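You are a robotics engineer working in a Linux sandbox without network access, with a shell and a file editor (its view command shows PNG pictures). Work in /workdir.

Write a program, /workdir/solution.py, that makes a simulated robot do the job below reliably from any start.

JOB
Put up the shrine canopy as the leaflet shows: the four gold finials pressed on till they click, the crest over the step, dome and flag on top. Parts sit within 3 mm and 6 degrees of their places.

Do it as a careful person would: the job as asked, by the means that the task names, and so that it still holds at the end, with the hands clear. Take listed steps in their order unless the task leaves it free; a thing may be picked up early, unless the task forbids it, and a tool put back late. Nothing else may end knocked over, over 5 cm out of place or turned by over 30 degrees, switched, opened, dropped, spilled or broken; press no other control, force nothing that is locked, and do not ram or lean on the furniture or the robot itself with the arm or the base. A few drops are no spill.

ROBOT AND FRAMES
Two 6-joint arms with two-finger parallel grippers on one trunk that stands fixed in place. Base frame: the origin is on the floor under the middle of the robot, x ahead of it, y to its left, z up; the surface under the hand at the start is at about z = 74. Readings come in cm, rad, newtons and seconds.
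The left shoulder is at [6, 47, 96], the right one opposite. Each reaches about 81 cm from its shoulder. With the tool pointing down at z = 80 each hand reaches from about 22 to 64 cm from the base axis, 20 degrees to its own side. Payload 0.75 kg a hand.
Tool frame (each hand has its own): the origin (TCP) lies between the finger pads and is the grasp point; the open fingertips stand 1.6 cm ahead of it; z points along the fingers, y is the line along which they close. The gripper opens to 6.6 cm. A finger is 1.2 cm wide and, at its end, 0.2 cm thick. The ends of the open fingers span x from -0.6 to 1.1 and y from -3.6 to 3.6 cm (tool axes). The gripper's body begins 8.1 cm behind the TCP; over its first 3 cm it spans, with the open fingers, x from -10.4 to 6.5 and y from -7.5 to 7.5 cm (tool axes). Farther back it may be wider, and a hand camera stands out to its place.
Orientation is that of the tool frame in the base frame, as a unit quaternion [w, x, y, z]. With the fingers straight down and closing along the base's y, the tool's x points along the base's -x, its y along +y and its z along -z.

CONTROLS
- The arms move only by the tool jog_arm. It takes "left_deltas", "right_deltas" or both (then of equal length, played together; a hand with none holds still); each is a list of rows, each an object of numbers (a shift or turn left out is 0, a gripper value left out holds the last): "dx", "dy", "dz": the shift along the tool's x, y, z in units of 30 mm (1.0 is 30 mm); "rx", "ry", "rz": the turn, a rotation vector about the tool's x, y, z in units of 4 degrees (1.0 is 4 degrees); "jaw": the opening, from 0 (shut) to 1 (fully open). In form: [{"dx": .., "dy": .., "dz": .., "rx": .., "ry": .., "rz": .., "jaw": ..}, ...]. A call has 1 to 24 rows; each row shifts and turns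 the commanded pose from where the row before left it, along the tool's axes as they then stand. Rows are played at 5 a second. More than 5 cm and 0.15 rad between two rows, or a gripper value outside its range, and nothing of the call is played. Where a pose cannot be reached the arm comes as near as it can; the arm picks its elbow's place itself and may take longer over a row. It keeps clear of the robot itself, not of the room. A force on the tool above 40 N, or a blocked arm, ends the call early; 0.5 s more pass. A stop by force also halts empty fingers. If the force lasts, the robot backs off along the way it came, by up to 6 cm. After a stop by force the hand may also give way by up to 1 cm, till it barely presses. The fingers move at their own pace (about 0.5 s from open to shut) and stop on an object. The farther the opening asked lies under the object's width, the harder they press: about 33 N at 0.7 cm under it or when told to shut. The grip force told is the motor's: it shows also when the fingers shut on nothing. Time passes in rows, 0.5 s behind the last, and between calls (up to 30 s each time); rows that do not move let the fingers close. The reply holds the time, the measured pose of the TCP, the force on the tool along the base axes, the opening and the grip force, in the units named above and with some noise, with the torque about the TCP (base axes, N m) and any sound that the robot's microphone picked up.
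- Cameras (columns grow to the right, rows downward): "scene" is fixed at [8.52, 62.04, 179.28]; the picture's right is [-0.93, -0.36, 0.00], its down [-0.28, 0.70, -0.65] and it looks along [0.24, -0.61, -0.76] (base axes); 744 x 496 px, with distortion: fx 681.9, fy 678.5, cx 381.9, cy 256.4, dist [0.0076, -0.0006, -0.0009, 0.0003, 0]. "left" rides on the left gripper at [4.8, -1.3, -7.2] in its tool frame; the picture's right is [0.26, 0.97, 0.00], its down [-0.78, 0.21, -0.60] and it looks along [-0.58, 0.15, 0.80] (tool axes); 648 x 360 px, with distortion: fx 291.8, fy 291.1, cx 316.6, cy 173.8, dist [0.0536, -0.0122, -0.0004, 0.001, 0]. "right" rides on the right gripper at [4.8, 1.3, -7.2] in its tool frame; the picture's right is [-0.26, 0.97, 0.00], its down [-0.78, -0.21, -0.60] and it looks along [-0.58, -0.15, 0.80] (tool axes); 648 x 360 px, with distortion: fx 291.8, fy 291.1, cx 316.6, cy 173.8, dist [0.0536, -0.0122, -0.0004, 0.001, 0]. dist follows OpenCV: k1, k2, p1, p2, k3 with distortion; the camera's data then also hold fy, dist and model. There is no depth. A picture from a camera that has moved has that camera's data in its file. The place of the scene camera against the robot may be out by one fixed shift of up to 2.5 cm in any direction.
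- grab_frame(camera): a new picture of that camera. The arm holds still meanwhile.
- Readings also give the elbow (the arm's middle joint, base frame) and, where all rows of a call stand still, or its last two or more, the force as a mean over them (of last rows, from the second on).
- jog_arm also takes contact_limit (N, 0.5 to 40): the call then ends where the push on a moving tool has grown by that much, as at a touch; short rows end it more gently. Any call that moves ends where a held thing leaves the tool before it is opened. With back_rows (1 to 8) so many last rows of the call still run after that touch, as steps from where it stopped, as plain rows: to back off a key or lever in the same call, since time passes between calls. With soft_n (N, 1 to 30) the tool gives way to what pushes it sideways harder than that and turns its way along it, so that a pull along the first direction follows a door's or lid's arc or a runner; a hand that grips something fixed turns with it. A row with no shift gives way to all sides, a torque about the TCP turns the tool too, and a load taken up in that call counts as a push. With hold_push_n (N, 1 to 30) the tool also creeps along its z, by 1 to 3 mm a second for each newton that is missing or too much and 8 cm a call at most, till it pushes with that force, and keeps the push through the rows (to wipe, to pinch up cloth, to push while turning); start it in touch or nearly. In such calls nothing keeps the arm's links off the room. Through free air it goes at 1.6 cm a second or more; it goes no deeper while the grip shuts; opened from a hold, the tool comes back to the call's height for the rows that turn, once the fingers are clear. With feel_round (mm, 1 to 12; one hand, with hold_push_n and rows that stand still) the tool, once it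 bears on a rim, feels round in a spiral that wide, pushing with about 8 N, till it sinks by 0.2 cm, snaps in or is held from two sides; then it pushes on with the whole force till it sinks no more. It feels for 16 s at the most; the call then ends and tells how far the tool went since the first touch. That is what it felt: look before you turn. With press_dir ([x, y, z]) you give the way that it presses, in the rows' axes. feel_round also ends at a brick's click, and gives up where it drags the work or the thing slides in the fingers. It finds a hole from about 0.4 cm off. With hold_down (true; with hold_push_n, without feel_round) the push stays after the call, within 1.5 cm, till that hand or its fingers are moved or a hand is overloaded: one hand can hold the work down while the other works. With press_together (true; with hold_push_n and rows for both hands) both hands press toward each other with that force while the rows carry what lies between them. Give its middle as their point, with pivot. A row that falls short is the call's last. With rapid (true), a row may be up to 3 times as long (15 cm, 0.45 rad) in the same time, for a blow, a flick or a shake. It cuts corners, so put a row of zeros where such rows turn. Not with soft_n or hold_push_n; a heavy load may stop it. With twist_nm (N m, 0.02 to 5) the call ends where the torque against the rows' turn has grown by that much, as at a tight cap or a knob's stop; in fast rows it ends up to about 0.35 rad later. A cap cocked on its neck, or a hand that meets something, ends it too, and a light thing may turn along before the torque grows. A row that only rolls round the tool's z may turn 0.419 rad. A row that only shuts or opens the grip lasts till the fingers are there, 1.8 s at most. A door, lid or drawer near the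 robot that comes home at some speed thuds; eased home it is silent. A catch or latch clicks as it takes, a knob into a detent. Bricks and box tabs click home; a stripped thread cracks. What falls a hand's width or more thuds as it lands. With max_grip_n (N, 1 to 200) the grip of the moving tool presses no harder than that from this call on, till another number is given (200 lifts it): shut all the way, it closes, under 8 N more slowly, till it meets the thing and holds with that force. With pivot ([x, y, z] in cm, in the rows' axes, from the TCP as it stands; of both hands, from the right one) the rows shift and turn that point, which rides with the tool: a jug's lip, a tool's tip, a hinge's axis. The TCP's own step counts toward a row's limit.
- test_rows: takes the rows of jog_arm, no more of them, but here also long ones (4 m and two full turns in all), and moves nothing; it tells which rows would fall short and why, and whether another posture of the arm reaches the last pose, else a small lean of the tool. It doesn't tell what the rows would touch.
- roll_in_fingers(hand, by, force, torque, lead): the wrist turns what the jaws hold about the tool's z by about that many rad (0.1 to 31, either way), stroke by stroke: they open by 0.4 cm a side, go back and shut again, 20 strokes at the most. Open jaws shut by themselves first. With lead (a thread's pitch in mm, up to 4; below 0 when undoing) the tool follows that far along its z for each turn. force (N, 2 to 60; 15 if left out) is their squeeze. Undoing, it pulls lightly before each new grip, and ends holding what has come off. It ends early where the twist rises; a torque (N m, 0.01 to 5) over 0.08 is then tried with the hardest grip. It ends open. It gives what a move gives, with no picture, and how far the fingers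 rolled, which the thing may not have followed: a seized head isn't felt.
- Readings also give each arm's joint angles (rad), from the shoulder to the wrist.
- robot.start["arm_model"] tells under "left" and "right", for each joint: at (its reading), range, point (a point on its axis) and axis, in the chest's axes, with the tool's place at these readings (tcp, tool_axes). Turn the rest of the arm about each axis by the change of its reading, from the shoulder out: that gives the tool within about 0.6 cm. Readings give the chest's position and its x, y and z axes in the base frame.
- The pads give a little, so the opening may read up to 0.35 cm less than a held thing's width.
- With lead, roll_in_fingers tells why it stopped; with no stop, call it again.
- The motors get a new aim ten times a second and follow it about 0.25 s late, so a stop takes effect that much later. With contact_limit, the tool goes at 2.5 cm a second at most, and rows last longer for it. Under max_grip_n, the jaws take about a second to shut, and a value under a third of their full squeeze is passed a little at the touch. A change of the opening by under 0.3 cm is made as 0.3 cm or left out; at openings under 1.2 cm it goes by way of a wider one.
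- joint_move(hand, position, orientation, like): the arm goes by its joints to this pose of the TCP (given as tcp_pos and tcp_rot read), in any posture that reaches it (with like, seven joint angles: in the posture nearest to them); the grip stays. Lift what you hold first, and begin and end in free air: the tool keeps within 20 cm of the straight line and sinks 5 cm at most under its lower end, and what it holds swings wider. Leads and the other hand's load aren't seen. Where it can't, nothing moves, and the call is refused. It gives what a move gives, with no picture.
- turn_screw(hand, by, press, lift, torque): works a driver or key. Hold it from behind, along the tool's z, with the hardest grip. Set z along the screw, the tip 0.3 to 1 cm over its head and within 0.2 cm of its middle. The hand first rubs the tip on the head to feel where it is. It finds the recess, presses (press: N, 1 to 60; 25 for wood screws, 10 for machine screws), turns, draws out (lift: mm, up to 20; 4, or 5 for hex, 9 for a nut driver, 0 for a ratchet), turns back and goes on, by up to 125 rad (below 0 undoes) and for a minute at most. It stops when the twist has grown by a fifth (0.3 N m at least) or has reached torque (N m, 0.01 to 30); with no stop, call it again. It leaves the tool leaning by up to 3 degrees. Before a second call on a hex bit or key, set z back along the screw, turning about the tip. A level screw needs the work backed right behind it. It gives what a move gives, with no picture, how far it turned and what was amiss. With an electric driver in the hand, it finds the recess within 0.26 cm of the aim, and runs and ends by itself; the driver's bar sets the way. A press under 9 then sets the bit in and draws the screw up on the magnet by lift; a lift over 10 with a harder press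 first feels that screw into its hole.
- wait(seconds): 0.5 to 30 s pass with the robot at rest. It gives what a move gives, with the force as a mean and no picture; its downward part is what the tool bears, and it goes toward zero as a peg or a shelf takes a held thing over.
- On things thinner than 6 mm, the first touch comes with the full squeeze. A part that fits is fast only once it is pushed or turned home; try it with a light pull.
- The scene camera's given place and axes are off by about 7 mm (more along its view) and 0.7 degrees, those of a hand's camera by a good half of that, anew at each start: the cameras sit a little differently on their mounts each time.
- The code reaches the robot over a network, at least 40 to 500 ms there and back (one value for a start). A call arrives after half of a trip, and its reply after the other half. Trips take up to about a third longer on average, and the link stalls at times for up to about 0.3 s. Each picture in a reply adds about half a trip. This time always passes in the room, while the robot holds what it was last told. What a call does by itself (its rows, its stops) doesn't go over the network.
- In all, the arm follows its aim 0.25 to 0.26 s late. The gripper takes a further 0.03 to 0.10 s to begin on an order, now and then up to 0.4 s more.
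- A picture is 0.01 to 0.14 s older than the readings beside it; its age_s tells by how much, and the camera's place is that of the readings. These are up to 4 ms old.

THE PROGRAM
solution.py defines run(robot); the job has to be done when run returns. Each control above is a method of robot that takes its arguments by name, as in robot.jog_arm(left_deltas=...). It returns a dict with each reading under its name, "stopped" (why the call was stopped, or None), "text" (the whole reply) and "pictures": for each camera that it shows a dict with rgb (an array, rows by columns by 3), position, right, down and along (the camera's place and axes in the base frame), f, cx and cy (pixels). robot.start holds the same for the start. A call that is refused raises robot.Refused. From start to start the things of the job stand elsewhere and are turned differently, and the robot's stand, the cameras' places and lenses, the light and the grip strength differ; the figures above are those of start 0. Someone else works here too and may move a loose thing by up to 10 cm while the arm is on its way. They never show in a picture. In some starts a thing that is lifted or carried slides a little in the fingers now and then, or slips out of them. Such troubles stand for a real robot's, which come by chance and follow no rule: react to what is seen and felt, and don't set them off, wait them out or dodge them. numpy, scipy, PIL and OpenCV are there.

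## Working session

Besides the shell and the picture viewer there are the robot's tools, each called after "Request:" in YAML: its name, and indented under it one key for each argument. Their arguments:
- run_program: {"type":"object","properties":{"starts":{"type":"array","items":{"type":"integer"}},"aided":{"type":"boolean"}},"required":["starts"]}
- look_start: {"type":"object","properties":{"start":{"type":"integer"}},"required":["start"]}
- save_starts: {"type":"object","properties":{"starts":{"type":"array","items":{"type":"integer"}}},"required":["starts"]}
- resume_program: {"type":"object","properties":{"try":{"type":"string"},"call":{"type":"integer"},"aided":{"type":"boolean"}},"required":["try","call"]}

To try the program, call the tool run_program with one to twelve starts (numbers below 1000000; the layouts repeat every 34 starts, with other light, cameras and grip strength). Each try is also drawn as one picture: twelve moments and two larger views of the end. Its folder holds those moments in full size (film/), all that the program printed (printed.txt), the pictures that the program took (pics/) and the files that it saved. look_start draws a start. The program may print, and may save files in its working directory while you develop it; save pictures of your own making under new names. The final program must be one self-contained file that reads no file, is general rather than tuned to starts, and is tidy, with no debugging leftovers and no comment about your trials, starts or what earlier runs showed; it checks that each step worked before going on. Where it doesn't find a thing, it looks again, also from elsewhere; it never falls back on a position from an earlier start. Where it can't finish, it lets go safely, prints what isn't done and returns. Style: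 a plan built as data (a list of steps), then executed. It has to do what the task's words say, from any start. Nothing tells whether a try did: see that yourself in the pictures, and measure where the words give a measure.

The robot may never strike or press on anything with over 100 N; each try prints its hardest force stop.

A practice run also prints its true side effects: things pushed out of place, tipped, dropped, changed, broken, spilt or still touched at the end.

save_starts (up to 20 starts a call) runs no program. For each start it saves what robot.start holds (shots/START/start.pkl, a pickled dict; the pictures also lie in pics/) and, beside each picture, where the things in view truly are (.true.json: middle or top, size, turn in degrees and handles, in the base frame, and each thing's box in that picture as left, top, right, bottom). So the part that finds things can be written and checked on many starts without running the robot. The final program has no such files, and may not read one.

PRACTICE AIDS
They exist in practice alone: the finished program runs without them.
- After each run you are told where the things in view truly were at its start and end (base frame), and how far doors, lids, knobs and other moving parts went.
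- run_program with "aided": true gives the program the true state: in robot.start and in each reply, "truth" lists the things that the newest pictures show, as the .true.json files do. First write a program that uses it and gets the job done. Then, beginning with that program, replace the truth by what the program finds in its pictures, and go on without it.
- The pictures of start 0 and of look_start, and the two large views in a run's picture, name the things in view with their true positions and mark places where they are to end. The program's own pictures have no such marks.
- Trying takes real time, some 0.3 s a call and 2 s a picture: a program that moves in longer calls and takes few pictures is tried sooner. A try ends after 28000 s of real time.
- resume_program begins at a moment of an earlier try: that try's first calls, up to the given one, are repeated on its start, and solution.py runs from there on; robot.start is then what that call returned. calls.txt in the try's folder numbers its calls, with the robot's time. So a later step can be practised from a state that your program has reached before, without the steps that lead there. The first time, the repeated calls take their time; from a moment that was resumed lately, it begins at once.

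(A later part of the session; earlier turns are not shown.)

```bash
cd /workdir && cat src/70_grasps.py src/80_handling.py
```

```text
# ---------------------------------------------------------------- grasps

ROUND, FACES = range(0, 360, 15), (0, 180)
# Two widths leave little room for the fingers: the wall between a slot and the plinth's edge, and the flag's collar.
WALL, COLLAR = 1.76, 1.3
# Point between the pads, its lead over the TCP, width, sides, leans from the part's axis, cost.
GRASP_FAMILIES = {
    "plinth": [((x, y, PLINTH_TOP - 0.35), 1.35, WALL, sides, range(0, 41, 10), 0)
               for x, y, sides in ((0, 7.12, FACES), (-8.62, 0, (90, 270)), (8.62, 0, (90, 270)))],
    "screen": [((0, 0, 8.3), 0, 0.6, FACES, range(0, 46, 15), 0)]
    + [((sign * x, 0, z), lead, 0.6, (side,), leans, cost) for side, sign in ((0, -1), (180, 1)) for x, z, lead, leans, cost
       in ((3.4, 7.6, 0, range(15, 91, 15), 0.3), (4.9, 7.6, 0.5, range(45, 91, 15), 1.2), (3.8, 4, 0, range(45, 121, 15), 0.6))],
    "railing": [((0, 0, 2.6), 0.3, 0.6, FACES, range(0, 61, 15), 0)]
    + [((x, 0, 3.25), 1.1, 0.6, FACES, (0, 8, 16), 1.0) for x in (-3, -1.5, 0, 1.5, 3)]
    + [((x, 0, 2.6), 0.3, 0.6, (side,), range(0, 106, 15), 0.6) for side, x in ((0, -2.8), (180, 2.8))],
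    "crest": [((0, 0, 1.9), 0.4, 0.6, FACES, range(0, 61, 15), 0)]
    + [((x, 0, 1.2), 0.8, 0.6, (side,), range(30, 121, 15), 1.0) for side, x in ((0, -2.5), (180, 2.5))],
    "pillar": [((0, 0, 11.8), 0, 2.2, ROUND, range(0, 91, 15), 0.6), ((0, 0, 6.9), 0, 1.7, ROUND, range(45, 121, 15), 0),
               ((0, 0, 0.6), 0.3, 2.2, ROUND, range(90, 151, 30), 1.5)],
    "roof": [((0, 0, 2.6), 0.9, 5.2, ROUND, range(0, 46, 15), 0)],
    "finial": [((0, 0, 1.35), 0.7, 2.1, ROUND, range(0, 121, 15), 0)],
    "dome": [((0, 0, 4.75), 1.25, 1.8, ROUND, range(0, 31, 15), 0), ((0, 0, 1.6), 0.4, 5.4, ROUND, range(0, 166, 15), 6.0),
             ((0, 0, -0.65), 1.2, 1.6, ROUND, range(105, 181, 15), 0)],
    "flag": [((0, 0, 0.65), 1.15, COLLAR, ROUND, range(0, 136, 15), 0), ((0, 0, 4.4), 0.5, 0.5, FACES, range(0, 91, 15), 1.0),
             ((0, 0, 0.35), 1.4, COLLAR, ROUND, (45, 55, 65, 75), 0.8), ((0, 0, 0.65), 1.3, COLLAR, ROUND, (80, 90, 100), 0.8),
             ((0, 0, 0.95), 1.4, COLLAR, ROUND, (105, 115, 125, 135), 0.8)],
}
SYMMETRY = {name: turn(2, np.array(ROUND if name in TURNED else FACES if name == "railing" else (0,)) * DEG)
            for name in GRASP_FAMILIES}
# How deep each part goes into its seat.
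DEPTH = {"plinth": 0, "screen": 1.4, "railing": 1.4, "pillar": 1.4, "roof": 2.0,
         "finial": 1.0, "crest": 1.0, "dome": 1.2, "flag": 1.4}
BACK_OFF, LIFT, HAND_OVER = 5.0, 3.0, 5.0


def opening(width):
    return min(FULL_GAP, width + {WALL: 0.5, COLLAR: 0.8}.get(width, 1.5))


@dataclass
class Grasps:
    """Poses of the tool in a part's frame; those of one kind differ by a symmetry of the part."""
    tools: np.ndarray
    widths: np.ndarray
    costs: np.ndarray
    kinds: np.ndarray

    def best_of_kind(self, costs):
        best = np.full(self.kinds.max() + 1, np.inf)
        np.minimum.at(best, self.kinds, costs)
        return best[self.kinds]


@cache
def grasps_of(name):
    found, kinds, part = [], {}, Scene([(SHAPES[name], np.eye(4))], hulls=True)
    for point, lead, width, sides, leans, cost in GRASP_FAMILIES[name]:
        for side, lean, roll in product(sides, leans, FACES):
            if lean == 0 and roll:
                continue
            tool = shift(point) @ turn(2, side * DEG) @ turn(1, -lean * DEG) @ DOWN @ turn(2, roll * DEG) @ shift(0, 0, -lead)
            balls = carried(hand_balls(opening(width)), tool @ shift(0, 0, [0, -1.5, -3]))
            if width == WALL or part.room(balls).min() > 0.1:
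                kind = (point[0] * (-1 if side else 1), point[2], lean, roll) if len(SYMMETRY[name]) > 1 else len(found)
                found.append((tool, width, cost, kinds.setdefault(kind, len(kinds))))
    return Grasps(*map(np.array, zip(*found)))


# The finger tips on a finial's shoulder, either side of its knob.
KNOB = 1.5
ON_SHOULDER = np.array([shift(0, 0, 2.05) @ turn(2, side * DEG) @ turn(1, -lean * DEG) @ DOWN @ turn(2, roll * DEG) @ shift(0, 0, -1.6)
                        for side, lean, roll in product(ROUND, (0, 8, 16, 24, 32), FACES)])


def access(hand, name, pose, tools, widths, obstacles):
    """How awkward it is to take a part from a pose, or to leave it there, with each grasp."""
    at = pose @ tools
    joints, cost = solve(hand, at)
    others = [solve(hand, near, joints) for near in (at @ shift(0, 0, -BACK_OFF), shift(0, 0, DEPTH[name] + LIFT) @ at)]
    for posture, apart in others:
        cost += np.where((apart < 1.1) & (posture[:, 4] * joints[:, 4] > 0.03), 0, np.inf)
    cost += 1.2 * lean_of(at @ DOWN) ** 2
    for width in np.unique(widths):
        mine = np.nonzero((widths == width) & np.isfinite(cost))[0]
        room = Room(hand, obstacles, (width, opening(width)))
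        for postures, ample in ((joints, 1.0), (others[0][0], 1.5), (others[1][0], 1.2), ((joints + others[0][0]) / 2, 1.2)):
            if len(mine):
                lack = np.maximum(0, ample - room.at(postures[mine], 1.5))
                cost[mine] += np.where(lack < 1.12, 1.2 * lack ** 2 + 25 * np.maximum(0, lack - 0.9), np.inf)
                mine = mine[lack < 1.12]
    return cost


def leanings(part):
    """How a part may be leant as it is taken, and what that costs: a plate has play in its slot."""
    leans = (0, 4.5, -4.5) if part.name in ("screen", "railing") and part.parent is not None else (0,)
    return [(shift(0, 0, -0.7) @ turn(0, lean * DEG) @ shift(0, 0, 0.7), abs(lean) / 3) for lean in leans]


def clash(name, tool, width):
    """For each grasp, how much it is in the way of another hand that holds the part."""
    grasps, half = grasps_of(name), opening(width) / 2
    angle = np.arccos(np.clip(grasps.tools[:, :3, 2] @ tool[:3, 2], -1, 1))
    cost = np.where(angle > 50 * DEG, 0.5 * np.maximum(0, 2.2 - angle) ** 2, np.inf)
    hand = [(FINGERS[0], shift(0, half, 0)), (FINGERS[1], shift(0, -half, 0)), (PALM, np.eye(4)),
            (FINGERS[0], shift(0, width / 2, 0)), (FINGERS[1], shift(0, -width / 2, 0))]
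    scene = Scene([(shape, tool @ pose) for shape, pose in hand])
    for other in np.unique(grasps.widths):
        mine = np.nonzero((grasps.widths == other) & np.isfinite(cost))[0]
        if len(mine):
            balls = hand_balls((other, opening(other)))
            free = scene.room(carried(balls + np.outer(np.clip(-0.1 * balls[:, 2], 0, 0.8), (0, 0, 0, 1)), grasps.tools[mine]))
            cost[mine] += np.where(free > 0.6, np.maximum(0, 2.2 - free) ** 2, np.inf)
    return cost


@cache
def clash_of(name, index):
    grasps = grasps_of(name)
    return grasps.best_of_kind(clash(name, grasps.tools[index], grasps.widths[index]))


def with_hand_over(name, values):
    """What it costs to seat a part from each grasp if it may pass to the other hand once more."""
    grasps, better = grasps_of(name), dict(values)
    for hand in HANDS:
        theirs = values[OTHER[hand]]
        firsts = np.unique(grasps.kinds, return_index=True)[1]
        for index in firsts[theirs[firsts] < 2 * HAND_OVER + theirs.min()]:
            better[hand] = np.minimum(better[hand], theirs[index] + HAND_OVER + clash_of(name, index))
    return better


# ---------------------------------------------------------------- handling the parts

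GRIPPED = np.array([0.15, 0.08, 0.15, 1.2 * DEG, 2.5 * DEG, 1.2 * DEG])
SLIPPED = np.array([0.1, 0.015, 0.1, 0.3 * DEG, 1.5 * DEG, 0.3 * DEG])
BUMPED = spread(0.06, 0.002, 0.01, 0.3)
EMPTY = 0.15


@dataclass
class Place:
    """A seat on a base, and the turns of a part under which it fits there."""
    base: Thing
    seat: np.ndarray
    turns: np.ndarray


class Handler(Scout):
    """Takes parts, passes them from hand to hand, and draws boards over the table."""

    def __init__(self, robot):
        super().__init__(robot)
        self.width, self.setbacks = dict.fromkeys(HANDS, 0.0), Counter()

    def taking_costs(self, hand, part, pose, more=()):
        grasps = grasps_of(part.name)
        return access(hand, part.name, pose, grasps.tools, grasps.widths, self.obstacles([part]) + list(more))

    def routes(self, part, place):
        """For each hand and grasp, what it costs to get from there to a place, with two hand-overs at most."""
        grasps, goal = grasps_of(part.name), self.world.pose(place.base) @ place.seat
        turns = place.turns if len(place.turns) > len(SYMMETRY[part.name]) else place.turns[:1]
        direct = {}
        for hand in HANDS:
            costs = [self.taking_costs(hand, part, pose) + strain(hand, pose @ grasps.tools) for pose in goal @ turns]
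            direct[hand] = grasps.costs + grasps.best_of_kind(np.min(costs, 0)) + self.setbacks[hand]
        return with_hand_over(part.name, with_hand_over(part.name, direct))

    def choose(self, parts, routes):
        """The least cost of taking one of some parts on a route, and the hand, part, leaning and grasp for it."""
        takes = []
        for part, hand in product(parts, HANDS):
            for lean, extra in leanings(part):
                costs = extra + self.taking_costs(hand, part, self.world.pose(part) @ lean) + routes[hand]
                takes.append((costs.min(), hand, part, lean, costs.argmin()))
        return min(takes, key=lambda take: take[0])

    def route_cost(self, part, pose, routes, shrine):
        """The least cost of taking a part from a pose on the table once the shrine stands."""
        return min((self.taking_costs(hand, part, pose, [(SHRINE, shrine)]) + routes[hand]).min() for hand in HANDS)

    def reach_for(self, hand, part, grasp, width):
        """Bring the open fingers round a part, guided by their own camera."""
        world, planned = self.world, self.world.pose(part) @ grasp
        joints, cost = solve(hand, planned)
        joints, apart = solve(hand, planned @ shift(0, 0, -BACK_OFF), joints)
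        if np.isinf(cost + apart):
            raise NoWay(f"the {part.name} is out of reach")
        self.jaws(hand, opening(width))
        self.travel(hand, joints)
        for back in (2.0, 0):
            self.look(hand)
            if norm((world.pose(part) @ grasp - planned)[:3, 3]) > 1.5:
                raise Trouble(f"the {part.name} has moved")
            if back:
                self.insist(part)
            self.glide(hand, world.pose(part) @ grasp @ shift(0, 0, -back))
            for _ in range(2):
                miss = (world.pose(part) @ grasp @ shift(0, 0, -back) - world.tool(hand))[:3, 3]
                if norm(miss - back / 2 * (miss @ planned[:3, 2]) * planned[:3, 2]) > 0.13:
                    self.nudge(hand, miss)

    def grip(self, hand, part, grasp, width):
        """Shut the fingers; they centre the part and turn it to lie flat between them."""
        world = self.world
        self.jaws(hand, 0)
        self.width[hand] = world.gap[hand]
        if not max(0.05, width - 0.55) < world.gap[hand] < width + 0.35:
            self.jaws(hand, opening(width))
            raise Astray(part)
        off = to_twist(inv(world.tool(hand)) @ world.pose(part) @ grasp)
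        return from_twist(off * (1, 0, 1, 0, 1, 0)) @ inv(grasp)

    def pick(self, hand, part, lean, index):
        world, grasps = self.world, grasps_of(part.name)
        grasp, width, base = grasps.tools[index], grasps.widths[index], part.parent
        self.park(OTHER[hand])
        self.reach_for(hand, part, lean @ grasp, width)
        world.put(part, self.grip(hand, part, lean @ grasp, width) @ lean, hand, GRIPPED)
        self.lift(hand)
        if base is not None:
            world.loosen(base.root, 2 * BUMPED)
        self.look(hand)

    def pull_nearer(self, part):
        """Pinch a loose part askew, where no proper grasp reaches it, and pull it towards the shoulder."""
        world, grasps, takes = self.world, grasps_of(part.name), []
        tools = part.pose @ grasps.tools
        tips, widths = shift(apply(tools, [(0, 0, 1.2)])[:, 0]), grasps.widths + 0.7
        for hand, swivel in product(HANDS, (-45, -30, -15, 15, 30, 45)):
            askew = tips @ turn(2, swivel * DEG) @ inv(tips) @ tools
            costs = abs(swivel) / 10 + access(hand, part.name, np.eye(4), askew, widths, self.obstacles([]))
            takes.append((costs.min(), hand, askew[costs.argmin()], widths[costs.argmin()]))
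        cost, hand, tool, width = min(takes, key=lambda take: take[0])
        log('   pull', hand, cost, tool[:3, 3], tool[:3, 2], width)
        if np.isinf(cost):
            raise NoWay(f"no hand can reach the {part.name}")
        self.park(OTHER[hand])
        self.reach_for(hand, part, inv(part.pose) @ tool, width)
        self.jaws(hand, 0)
        step = shift(*5 * unit((SHOULDER[hand] - tool[:3, 3])[:2]), 0)
        self.glide(hand, shift(0, 0, 0.4) @ step @ world.tool(hand))
        self.jaws(hand, opening(width))
        world.put(part, step @ part.pose, None, spread(1.0, 0.2, 5, 20))
        self.back_off(hand)
        self.find(part)

    def let_go(self, hand):
        self.jaws(hand, opening(self.width[hand] + 0.1))

    def lift(self, hand):
        self.glide(hand, shift(0, 0, DEPTH[self.held(hand).name] + LIFT) @ self.world.tool(hand), step=0.6)

    def back_off(self, hand):
        self.glide(hand, self.world.tool(hand) @ shift(0, 0, -BACK_OFF))

    def get_clear(self, hand):
        """Take a hand out of a tight spot: straight up with a part, backwards without."""
        part, gap = self.held(hand), self.world.gap[hand]
        if not part and gap > EMPTY and self.reply[f"{hand}_finger_force"] > 4:
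            self.jaws(hand, opening(gap))
        if self.room(hand).at(self.posture(hand)) < 1.0:
            with suppress(Trouble):
                if part:
                    self.lift(hand)
                else:
                    self.back_off(hand)

    def set_down(self, hand, routes, way):
        """Lay a held part where it is off the plinth's way and, given routes, can be taken on one."""
        world, part = self.world, self.held(hand)
        rests = np.concatenate([turn(2, RNG.uniform(0, 7, 1500)) @ poses[0] for poses, _ in resting_poses(part.name)])
        left, right = (world.named(name).pose[1, 3] for name in BOARDS[:2])
        spots = RNG.uniform((-17, right - 25, 0), (12, left + 25, 0), (len(rests), 3)) + (world.trays_x(), 0, TABLE + 0.2)
        obstacles, poses = self.obstacles(world.family(part)), shift(spots) @ rests
        taken = Scene(obstacles + [(SHRINE, pose) for pose in way], hulls=True)
        poses = poses[taken.room(carried(shape_balls(part.shape), poses)) > 2.5]
        tools = poses @ inv(part.pose)
        costs = access(hand, part.name, np.eye(4), tools, np.full(len(tools), self.width[hand] + 0.1), obstacles)
        log('   spots', len(poses), np.isfinite(costs).sum(), np.sort(costs)[:40:8])
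        spots = np.nonzero(costs < costs.min(initial=np.inf) + 4)[0][:30]
        costs = [costs[k] + (self.route_cost(part, poses[k], routes, way[-1]) if routes else 0) for k in spots]
        log('   spot costs', np.sort(costs)[::4])
        if not np.isfinite(costs).any():
            raise NoWay(f"there is no spot to lay the {part.name} on")
        tool = tools[spots[np.argmin(costs)]]
        self.park(OTHER[hand])
        self.travel(hand, solve(hand, shift(0, 0, 3) @ tool, solve(hand, tool)[0])[0])
        self.look(hand)
        self.glide(hand, tool)
        self.let_go(hand)
        world.put(part, world.pose(part), None, spread(0.7, 0.3, 8, 8))
        self.back_off(hand)
        self.find(part)

    def meeting(self, giver, part, grasp):
        """A posture of the giving arm in which the other can come for the part in a grasp."""
        taker, count, front = OTHER[giver], 4000, self.world.trays_x() - 12
        poses = shift(RNG.uniform((front, -20, 88), (front + 16, 20, 112), (count, 3)))
        poses[:, :3, :3] = Rotation.random(count, RNG).as_matrix()
        beside = norm((poses - self.world.named("plinth").pose)[:, :2, 3], axis=1)
        cost, postures = 0.06 * (poses[:, 2, 3] - 88) + 0.15 * np.maximum(0, 16 - beside), {}
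        for hand, tool in ((giver, inv(part.pose)), (taker, grasp)):
            joints, awkward = solve(hand, poses @ tool)
            back, apart = solve(hand, poses @ tool @ shift(0, 0, -BACK_OFF), joints)
            cost += awkward + np.where((apart < 0.8) & (back[:, 4] * joints[:, 4] > 0.05), 0, np.inf)
            postures[hand] = np.stack([joints, back], 1)
        cost += 0.1 * np.abs(postures[giver][:, 0] - self.posture(giver)).sum(1)
        rooms = {giver: Room(giver, self.obstacles([part]), self.width[giver], [(part.shape, part.pose)]),
                 taker: Room(taker, self.obstacles([part]), FULL_GAP)}
        for k in np.argsort(cost)[:min(60, np.isfinite(cost).sum())]:
            arm = Room(taker, [(ARM, links(giver, postures[giver][k, 0])[3])], FULL_GAP)
            if all(rooms[h].at(postures[h][k], 4).min() > 3 for h in HANDS) and arm.at(postures[taker][k]).min() > 2:
                return postures[giver][k, 0]
        return None

    def hand_over(self, giver, part, routes, limit):
        """Pass a part to the other hand if a route from there costs less than a limit; tell whether it did."""
        world, grasps, taker = self.world, grasps_of(part.name), OTHER[giver]
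        costs = HAND_OVER + routes[taker] + clash(part.name, inv(part.pose), self.width[giver] + 0.1)
        for index in np.argsort(costs)[:min(12, (costs < limit).sum())]:
            grasp, width = grasps.tools[index], grasps.widths[index]
            posture = self.meeting(giver, part, grasp)
            if posture is not None:
                break
        else:
            return False
        self.park(taker)
        self.travel(giver, posture)
        world.loosen(part, SLIPPED)
        self.look(giver)
        self.watch(taker, part, taker, grasp[:3, 3])
        self.look(taker)
        self.reach_for(taker, part, grasp, width)
        world.put(part, self.grip(taker, part, grasp, width), taker, GRIPPED)
        self.let_go(giver)
        self.back_off(giver)
        self.look(giver, taker)
        return True

    def handle_for(self, board, goal, handles):
        """The handle, hand and grasp to draw a board with, and how far towards a pose they take it."""
        world = self.world
        for share in (1, 0.6, 0.3):
            end, takes = between(board.pose, goal, share), []
            for handle, hand in product(handles, HANDS):
                grasps, there = grasps_of(handle.name), end @ inv(board.pose) @ world.pose(handle)
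                costs = self.taking_costs(hand, handle, world.pose(handle)) + access(
                    hand, handle.name, there, grasps.tools, grasps.widths, self.obstacles(world.family(board)))
                takes.append((costs.min(), handle, hand, costs.argmin(), end))
            cost, *best = min(takes, key=lambda take: take[0])
            if cost < 9:
                return best
        raise NoWay(f"the {board.name} cannot be drawn")

    def draw(self, board, goal, handles):
        """Draw a board over the table towards a pose, holding it by itself or by a part on it."""
        world = self.world
        handle, hand, index, end = self.handle_for(board, goal, handles)
        grasp, width = grasps_of(handle.name).tools[index], grasps_of(handle.name).widths[index]
        self.park(OTHER[hand])
        tools = np.array([between(board.pose, end, share) for share in (0, 0.5, 1)]) @ inv(board.pose) @ world.pose(handle) @ grasp
        self.watch(OTHER[hand], board, None, work=[tools, tools @ shift(0, 0, -BACK_OFF - 3)])
        self.reach_for(hand, handle, grasp, width)
        self.grip(hand, handle, grasp, width)
        hold, height = inv(board.pose) @ world.tool(hand), world.tool(hand)[2, 3]
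        try:
            for _ in range(int(apart_by(board.pose, end) / 2.5) + 2):
                left = apart_by(board.pose, end)
                if left < 0.8:
                    break
                pose = between(board.pose, end, min(1 + 0.4 / left, 3.5 / left))
                tool = pose @ hold
                tool[2, 3] = height + 0.1
                self.glide(hand, tool, step=0.6)
                board.pose = pose
                world.loosen(board, spread(0.4, 0.05, 0.5, 3))
                self.look(hand, OTHER[hand])
                log('   drawn', to_twist(inv(pose) @ board.pose) * (1, 1, 1, 57, 57, 57), to_twist(inv(board.pose @ hold) @ world.tool(hand)) * (1, 1, 1, 57, 57, 57), world.gap[hand], seen(self, board))
                self.insist(board)
                if world.gap[hand] < self.width[hand] - 0.5:
                    raise Trouble(f"the {board.name} slipped from the fingers")
            self.relax(hand)
            self.jaws(hand, opening(width))
        finally:
            level = shift(*board.pose[:2, 3], TABLE) @ turn(2, heading(board.pose[:, 0]))
            world.put(board, level, None, spread(0.3, 0.03, 0.1, 1.5))
        self.back_off(hand)
        self.look(hand, OTHER[hand])
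```

```bash
cd /workdir && cat src/85_seating.py src/90_job.py src/95_plan.py
```

```text
# ---------------------------------------------------------------- seating a part

# Half the length of a plate's tab, and the tilt at which its first corner goes in.
TABS = {"screen": (5.0, 5 * DEG), "railing": (3.2, 7 * DEG), "crest": (2.0, 9 * DEG)}
# How far a finial stands above its seat until it is pressed home, and the forces for that.
CLICK, PUSHES = 0.18, (13, 17, 21, 25)


class Seating:
    """Brings a held part's tip into its hole, under both cameras, and lowers it."""

    def __init__(self, rig, hand, part, base, seat):
        self.rig, self.world, self.hand, self.part, self.base, self.seat = rig, rig.world, hand, part, base, seat
        self.depth = DEPTH[part.name]
        toward_hand = 1 if inv(part.pose)[0, 3] > 0 else -1
        for side in (toward_hand, -toward_hand):
            half, self.tilt = side * np.array(TABS.get(part.name, (0, 0)))
            self.tip, self.mouth, self.outward = np.array([half, 0, -self.depth]), seat @ shift(half, 0, 0), np.sign(half)
            self.feet = [(x, y, -self.depth) for x, y in (CORNERS if part.name == "roof" else ((half, 0), (-half, 0)))]
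            joints, _ = solve(hand, self.seated())
            self.above, apart = solve(hand, self.tool_for((0, 0, LIFT), self.tilt), joints)
            if apart < 1.5:
                return
        raise NoWay(f"the place of the {part.name} is out of reach")

    def tool_for(self, place, tilt):
        """The tool's pose with the tip at a place against the mouth of the hole."""
        tip = self.world.pose(self.base) @ self.mouth @ shift(place) @ turn(1, tilt)
        return tip @ shift(-self.tip) @ inv(self.part.pose)

    def seated(self):
        return self.tool_for((0, 0, -self.depth), 0)

    def now(self, points):
        return apply(inv(self.world.pose(self.base) @ self.mouth) @ self.world.pose(self.part), points)

    def tip_now(self):
        return self.now([self.tip])[0]

    def still_to_go(self):
        return self.now(self.feet)[:, 2].max() + self.depth

    def glide(self, place, tilt, step=1.0, push=0):
        self.rig.glide(self.hand, self.tool_for(place, tilt), step, apply(self.part.pose, [self.tip])[0], push)

    def slide(self, place):
        """Take the tip to a place without turning the hand."""
        step = (self.world.pose(self.base) @ self.seat)[:3, :3] @ (place - self.tip_now())
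        self.rig.glide(self.hand, shift(step) @ self.world.tool(self.hand), 0.6)

    def measure(self, touched=True):
        if touched:
            self.world.loosen(self.part, SLIPPED)
            self.world.loosen(self.base.root, BUMPED)
        self.rig.look(self.hand, OTHER[self.hand])
        log('   tip', self.tip_now(), 'rot', np.degrees(to_twist(inv(self.world.pose(self.base) @ self.seat) @ self.world.pose(self.part))[3:]), self.rig.reply[self.hand + '_contact_force'], seen(self.rig, self.part), seen(self.rig, self.base), true_finial(self.rig, self.part))
        self.rig.insist(self.base, self.part)
        return self.tip_now()

    def watch(self, stay):
        work = [self.seated(), self.seated() @ shift(0, 0, -BACK_OFF)]
        self.rig.watch(OTHER[self.hand], self.part, self.base, self.tip, stay, work)
        self.measure(False)

    def approach(self):
        rig, hand = self.rig, self.hand
        rig.park(OTHER[hand])
        rig.travel(hand, self.above)
        self.world.loosen(self.part, SLIPPED)
        rig.look(hand)
        self.watch(0.0)
        if np.isinf(rig.seating_turn(hand, self.part, Place(self.base, self.seat, np.eye(4)[None]))[1]):
            raise Trouble(f"the {self.part.name} has shifted in the fingers")

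    def enter(self):
        """Lower the tip over the hole, steering as it goes; tell whether it went in."""
        over, across = np.array([-0.35 * self.outward, 0, 0]), (0.3 if self.outward else 1, 1, 0)
        self.glide(over + (0, 0, 1.2), self.tilt)
        self.measure(False)
        for height in (0.7, 0.35, 0.3):
            miss = self.tip_now() - over
            if norm(miss * across) > 0.07 or miss[2] > 0.6:
                self.slide(over + (0, 0, height))
        for depth in (0.5, 0.6, 0.75):
            self.slide(over - (0, 0, depth))
            tip = self.measure()
            if tip[2] < -0.3 or norm((tip - over) * across) > 0.2 or self.rig.push_on(self.hand) > 10:
                break
        return tip[2] < -0.3

    def level(self):
        """Slide a tab's corner to the end of its slot, then lower the other corner; tell whether it is still in."""
        for _ in range(3):
            tip = self.tip_now()
            if tip[0] * self.outward > -0.05:
                break
            self.rig.nudge(self.hand, (self.world.pose(self.base) @ self.seat)[:3, 0] * (0.1 * self.outward - tip[0]))
            self.measure()
        self.glide((0.12 * self.outward, 0, np.clip(self.tip_now()[2], -0.6, -0.4)), 0, 0.25)
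        return self.measure()[2] < -0.15

    def lower(self):
        """Lower the part step by step, with a light push where it stalls; tell whether it came down."""
        stalls, rest = 0, CLICK if self.part.name == "finial" else 0
        while self.still_to_go() > rest + 0.12 and stalls < 3 and (not stalls or self.rig.push_on(self.hand) < 13):
            before = self.still_to_go()
            self.glide((0, 0, max(rest - 0.12, before - 0.9) - self.depth), 0, 0.4, 3 * stalls)
            self.measure()
            stalls += self.still_to_go() > before - 0.12
        return self.still_to_go() < 0.55

    def run(self):
        self.approach()
        for attempt in range(8):
            if self.enter() and (not self.outward or self.level()) and self.lower():
                return
            self.slide(self.tip_now() * (1, 1, 0) + (0, 0, 1.8))
            if attempt % 2:
                self.watch(np.inf)
        raise Trouble(f"the {self.part.name} does not go in")


# ---------------------------------------------------------------- the job

class Builder(Handler):
    """The steps of the job. A step that is done already does nothing, so the plan can be begun anew."""

    drawn, tray_home = False, None

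    def recover(self, trouble):
        """Get the hands clear, and bring the model back in line with the table."""
        world = self.world
        for hand in HANDS:
            if self.held(hand) and world.gap[hand] < EMPTY:
                world.lose(self.held(hand))
        for hand in sorted(HANDS, key=lambda hand: bool(self.held(hand))):
            self.get_clear(hand)
        doubted = self.vouched = trouble.thing if isinstance(trouble, Astray) else None
        if doubted and doubted.parent in HANDS:
            if not self.confirm(doubted):
                self.lay_aside(doubted.parent)
        elif doubted and not doubted.lost:
            for thing in dict.fromkeys((doubted.root, doubted)):
                self.find(thing)
        for thing in world.things:
            if self.surveyed and thing.lost and thing.parent is None:
                self.find(thing)

    def lay_aside(self, hand, routes=None):
        self.set_down(hand, routes, [self.world.named("plinth").pose] if self.drawn else self.plinth_way())

    def free_hands(self):
        for hand in filter(self.held, HANDS):
            self.lay_aside(hand)

    def seating_turn(self, hand, part, place):
        """The turn of the held part under which this hand can seat it best, and the cost."""
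        costs = access(hand, part.name, self.world.pose(place.base) @ place.seat, place.turns @ inv(part.pose),
                       np.full(len(place.turns), self.width[hand] + 0.1), self.obstacles([part]))
        return place.turns[costs.argmin()], costs.min()

    def take(self, parts, routes):
        """Pick up one of some like parts for a route or, if none allows that, in any way."""
        self.free_hands()
        for _ in range(3):
            cost, hand, part, *grasp = self.choose(parts, routes)
            if np.isinf(cost):
                cost, hand, part, *grasp = self.choose(parts, dict.fromkeys(HANDS, grasps_of(part.name).costs))
            if np.isfinite(cost):
                log(part.name, hand, grasp[1], 'cost %.1f' % cost, np.degrees(lean_of(grasps_of(part.name).tools[grasp[1]] @ DOWN)).round(), grasps_of(part.name).tools[grasp[1]][:3, 3])
                return self.pick(hand, part, *grasp)
            if part.parent is None:
                self.pull_nearer(part)
        raise NoWay(f"no hand can take the {part.name}")

    def fetch(self, parts, place):
        """Get one of some like parts into a hand that can seat it; returns it and its turn."""
        routes = self.routes(parts[0], place)
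        for _ in range(8):
            part = next((part for part in parts if part.parent in HANDS), None)
            if part is None:
                strays = [part for part in parts if part.parent is place.base] or [part for part in parts if not part.parent]
                self.take(strays or parts, routes)
                continue
            hand = part.parent
            spin, cost = self.seating_turn(hand, part, place)
            cost += self.setbacks[hand]
            if cost < 12 or not self.hand_over(hand, part, routes, cost):
                if np.isfinite(cost):
                    return part, spin
                self.setbacks[hand] += 3
                routes = self.routes(part, place)
                self.lay_aside(hand, routes)
        raise NoWay(f"found no grasp in which the {parts[0].name} can be seated")

    def offset(self, part, place):
        """The twist from a place to a part, under the turn that fits best."""
        off = inv(self.world.pose(place.base) @ place.seat @ place.turns) @ self.world.pose(part)
        return to_twist(off[off[:, 0, 0].argmax()]) * (1, 1, 1, 1, 1, part.name not in TURNED)

    def sits(self, part, place):
        off = self.offset(part, place)
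        if part.name == "finial":
            return norm(off[:3] - (0, 0, CLICK)) < 0.45 and norm(off[3:]) < 10 * DEG
        return norm(off[:3]) < 0.28 and norm(off[3:]) < (4 if part.name == "flag" else 5) * DEG

    def bring(self, parts, place):
        """Seat one of some like parts at a place, and see that it sits there."""
        world = self.world
        part, spin = self.fetch(parts, place)
        hand, seat = part.parent, place.seat if part.name in TURNED else place.seat @ spin
        seating, snaps = Seating(self, hand, part, place.base, place.seat @ spin), self.snaps
        self.setbacks[hand] += 2
        seating.run()
        self.setbacks.clear()
        if part.name == "finial" and self.snaps == snaps:
            self.press(hand, seating.seated(), PUSHES)
        else:
            self.relax(hand)
        loose = spread(0.08, 0.06 + abs(seating.still_to_go()) / 2 + CLICK * (part.name == "finial"), 2, 4 if part.name == "flag" else 1)
        part.fast = self.snaps > snaps and part.name == "finial"
        world.put(part, seat, place.base, SEATED if part.fast else loose)
        self.let_go(hand)
        self.back_off(hand)
        self.look(hand, OTHER[hand])
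        log('   seated', self.offset(part, place) * (1, 1, 1, 57, 57, 57), seen(self, part), true_finial(self, part))
        if not part.fast and (part.name == "flag" or not self.shows(part) or not self.sits(part, place)):
            self.find(part)
        if not self.sits(part, place):
            raise Trouble(f"the {part.name} does not sit in its place")
        self.vouched = None

    def fit(self, name, base, seat):
        """Fill a seat of the shrine, unless a part sits in it already."""
        world, place = self.world, Place(self.world.named(base), seat, SYMMETRY[name])
        parts = [thing for thing in world.things if thing.name == name]
        while not any(part.seat is seat for part in parts):
            part = next((part for part in parts if part.parent not in HANDS and self.sits(part, place)), None)
            if part is None:
                self.bring([part for part in parts if part.seat is None and not part.fast], place)
                continue
            if part.parent is not place.base:
                world.put(part, inv(world.pose(place.base)) @ world.pose(part), place.base, SEATED)
            part.seat = seat

    def press_shoulder(self, part):
        """Press on a finial's shoulder with the finger tips."""
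        tools, takes = self.world.pose(part) @ ON_SHOULDER, []
        for hand in HANDS:
            costs = access(hand, part.name, np.eye(4), tools, np.full(len(tools), KNOB), self.obstacles([part]))
            costs += 15 * lean_of(tools @ DOWN) ** 2 + strain(hand, tools) + self.setbacks[hand]
            takes.append((costs.min(), hand, ON_SHOULDER[costs.argmin()]))
        cost, hand, tool = min(takes, key=lambda take: take[0])
        log('   shoulder', hand, cost, lean_of(tool @ DOWN) * 57)
        if np.isinf(cost):
            raise NoWay("no hand can press on the finial")
        self.setbacks[hand] += 2
        self.park(OTHER[hand])
        self.reach_for(hand, part, shift(0, 0, 0.3) @ tool, KNOB)
        self.jaws(hand, KNOB)
        part.fast = self.press(hand, self.world.pose(part) @ tool, PUSHES)
        self.jaws(hand, opening(KNOB))
        self.back_off(hand)

    def press_home(self, seat):
        """Press a finial that gave no snap again, until it gives one or is seen to be down."""
        part = next(thing for thing in self.world.things if thing.seat is seat)
        place = Place(part.parent, seat, SYMMETRY[part.name])
        for allowed in (0.06, 0.1, 0.14, 0.18):
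            if not part.fast:
                self.press_shoulder(part)
                self.world.put(part, seat, place.base, SEATED if part.fast else spread(0.05, CLICK, 2, 1))
            if not part.fast:
                self.find(part)
                if not self.sits(part, place):
                    raise Trouble("the finial has come off")
                part.fast = self.offset(part, place)[2] < allowed
        if not part.fast:
            raise Trouble("the finial does not snap home")
        part.seat = seat
        self.setbacks.clear()

    def plinth_way(self):
        """Poses of the plinth from where it is to where both arms reach it well, clear of the trays."""
        world, plinth = self.world, self.world.named("plinth")
        trays = Scene(world.placed(world.named(name) for name in BOARDS[:2]))
        goals = shift(max(33.0, world.trays_x() - 11), np.arange(-45, 20), TABLE) @ turn(2, -90 * DEG)
        ways = np.array([[between(plinth.pose, goal, share) for share in np.linspace(0, 1, 8)] for goal in goals])
        room = trays.room(carried(shape_balls(plinth.shape), ways))
        tight = np.maximum(0, np.minimum(0.5, room[:, 0]) - room.min(1)) + np.maximum(0, 1.5 - room[:, -1])
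        return ways[(np.abs(goals[:, 1, 3]) + 20 * tight).argmin()]

    def clear_way(self, name, height):
        """Move the dome or the flag if it is in the plinth's way or, after that, would end up behind the shrine."""
        world, thing = self.world, self.world.named(name)
        if any(other.seat is not None for other in world.things):
            return
        way = self.plinth_way()
        routes = self.routes(thing, Place(None, way[-1] @ shift(0, 0, height), SYMMETRY[name]))
        if thing.parent not in HANDS:
            swept = Scene([(SHAPES["plinth"], pose) for pose in way])
            if (self.route_cost(thing, world.pose(thing), routes, way[-1]) < 14 if self.drawn
                    else thing.parent or swept.room(carried(shape_balls(thing.shape), thing.pose)) > 2.5):
                return
        hole = Place(world.named("roof tray"), shift(*DOME_HOLE, TRAY_TOP), SYMMETRY[name])
        if name == "dome" and thing.parent is None and self.choose([thing], self.routes(thing, hole))[0] < 14:
            self.bring([thing], hole)
            return
        if thing.parent not in HANDS:
            self.take([thing], dict.fromkeys(HANDS, grasps_of(name).costs))
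        self.lay_aside(thing.parent, routes)

    def draw_plinth(self):
        plinth = self.world.named("plinth")
        goal = self.plinth_way()[-1]
        for _ in range(5):
            if apart_by(plinth.pose, goal) < (4.5 if self.drawn else 1.8):
                self.drawn = True
                return
            self.free_hands()
            self.draw(plinth, goal, [t for t in self.world.family(plinth) if t.name in ("plinth", "railing", "screen")])
        raise Trouble("the plinth does not come nearer")

    def draw_tray(self, goal):
        tray = self.world.named("parts tray")
        self.free_hands()
        self.draw(tray, goal, [thing for thing in self.world.family(tray) if thing.name == "railing"])

    def reach_screen(self, base, seat):
        """Draw the parts tray towards the left arm until that can take the screen."""
        world, tray, screen = self.world, self.world.named("parts tray"), self.world.named("screen")
        while screen.parent is tray and self.choose([screen], self.routes(screen, Place(world.named(base), seat, SYMMETRY["screen"])))[0] > 12:
            self.tray_home = tray.pose if self.tray_home is None else self.tray_home
            if apart_by(tray.pose, self.tray_home) > 11:
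                return
            self.draw_tray(shift(*3.4 * unit(SHOULDER["left"][:2] - world.pose(screen)[:2, 3]), 0) @ tray.pose)

    def return_tray(self):
        tray = self.world.named("parts tray")
        for _ in range(4):
            if self.tray_home is None or norm((tray.pose - self.tray_home)[:2, 3]) < 3.8:
                self.tray_home = None
                return
            self.draw_tray(between(self.tray_home, tray.pose, 2.5 / apart_by(tray.pose, self.tray_home)))
        raise Trouble("the tray does not go back")

    def inspect(self):
        """Look the shrine over from both sides, and take the hands clear of it."""
        world = self.world
        for hand in HANDS:
            self.park(OTHER[hand])
            self.watch(hand, world.named("flag"), hand, stay=np.inf)
            self.look(hand)
            self.insist(*map(world.named, ("roof", "crest", "dome", "flag")))
        for part in map(world.named, ("crest", "flag")):
            log('   final', part.name, to_twist(inv(part.seat) @ part.pose) * (1, 1, 1, 57, 57, 57))
            if not self.sits(part, Place(part.parent, part.seat, SYMMETRY[part.name])):
                part.seat = None
                raise Trouble(f"the {part.name} has shifted")
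        for hand in HANDS:
            self.park(hand)

    def give_up(self):
        for hand in HANDS:
            with suppress(Trouble):
                self.get_clear(hand)
                if self.held(hand):
                    self.lay_aside(hand)
                self.park(hand)


def on_plinth(x, y, yaw=0):
    return "plinth", shift(x, y, PLINTH_TOP) @ turn(2, yaw * DEG)


def finial_steps(corner, x, y):
    seat = shift(x, y, ROOF_TOP)
    return [(f"{corner} finial", Builder.fit, ("finial", "roof", seat)),
            (f"press the {corner} finial home", Builder.press_home, (seat,))]


ROOF_SEAT = PLINTH_TOP + PILLAR_TOP
CLEAR_WAY = [
    ("get the flag out of the way", Builder.clear_way, ("flag", ROOF_SEAT + HUB_TOP + DOME_TOP)),
    ("get the dome out of the way", Builder.clear_way, ("dome", ROOF_SEAT + HUB_TOP)),
]
PLAN = [
    ("find the parts", Builder.survey, ()),
    *CLEAR_WAY,
    ("draw the plinth within reach", Builder.draw_plinth, ()),
    *CLEAR_WAY,
    ("bring the screen within reach", Builder.reach_screen, on_plinth(0, 5.9)),
    ("back screen", Builder.fit, ("screen", *on_plinth(0, 5.9))),
    ("put the tray back", Builder.return_tray, ()),
    ("right railing", Builder.fit, ("railing", *on_plinth(7.4, 0, 90))),
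    ("left railing", Builder.fit, ("railing", *on_plinth(-7.4, 0, 90))),
    ("back right pillar", Builder.fit, ("pillar", *on_plinth(7.4, 5.9))),
    ("back left pillar", Builder.fit, ("pillar", *on_plinth(-7.4, 5.9))),
    ("front right pillar", Builder.fit, ("pillar", *on_plinth(7.4, -5.9))),
    ("front left pillar", Builder.fit, ("pillar", *on_plinth(-7.4, -5.9))),
    ("roof", Builder.fit, ("roof", "plinth", shift(0, 0, ROOF_SEAT))),
    *finial_steps("back right", 7.4, 5.9),
    *finial_steps("front right", 7.4, -5.9),
    *finial_steps("back left", -7.4, 5.9),
    *finial_steps("front left", -7.4, -5.9),
    ("crest", Builder.fit, ("crest", "roof", shift(0, -6.8, ROOF_TOP))),
    ("dome", Builder.fit, ("dome", "roof", shift(0, 0, HUB_TOP))),
    ("flag", Builder.fit, ("flag", "dome", shift(0, 0, DOME_TOP))),
    ("look the shrine over", Builder.inspect, ()),
]
ATTEMPTS = 6


def run(robot):
    builder, failures, trouble, at = Builder(robot), Counter(), None, 0
    while failures[at] < ATTEMPTS:
        try:
            if trouble:
                builder.recover(trouble)
            for at, (_, action, arguments) in enumerate(PLAN):
                log_step(builder, at)
                action(builder, *arguments)
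            print("The shrine canopy is up.")
            return
        except Trouble as new:
            print(f"{PLAN[at][0]}: {new}")
            log_trouble(builder)
            failures[at] += 1
            trouble = new
    builder.give_up()
    print("Not done:", ", ".join(title for title, _, _ in PLAN[at:]))
```

```bash
cd /workdir; cat dev/ed.py; ls; ls runs 2>/dev/null | head -80
```

```text
def sub(path,a,b):
    path='/workdir/src/'+[f for f in __import__('os').listdir('/workdir/src') if f.startswith(path)][0]
    s=open(path).read(); assert s.count(a)==1,(path,a,s.count(a)); open(path,'w').write(s.replace(a,b))
def between(path,a,z,b):
    """replace from the start of text a up to (not including) text z"""
    path='/workdir/src/'+[f for f in __import__('os').listdir('/workdir/src') if f.startswith(path)][0]
    s=open(path).read(); assert s.count(a)==1,(path,a,s.count(a)); i=s.index(a); j=s.index(z,i+1) if z else len(s); open(path,'w').write(s[:i]+b+s[j:])
dev
pics
runs
shots
solution.py
src
start0
tmp
002_start1
004_start0
005_start0
006_start18
006_start21
006_start30
006_start6
007_start18
008_start18
009_start18
009_start6
010_start6
011_start18
012_start18
013_start18
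014_start18
015_start18
015_start30
015_start6
016_start18
017_start18
018_start18
019_start18
020_start18
021_start18
022_start18
023_start18
024_start0
024_start18
025_start22
025_start26
025_start27
025_start4
025_start6
025_start7
026_start4
027_start1
027_start10
027_start2
027_start3
027_start4
027_start5
027_start7
027_start8
028_start2
028_start5
028_start9
029_start11
029_start12
029_start13
029_start14
029_start2
029_start5
029_start8
029_start9
```

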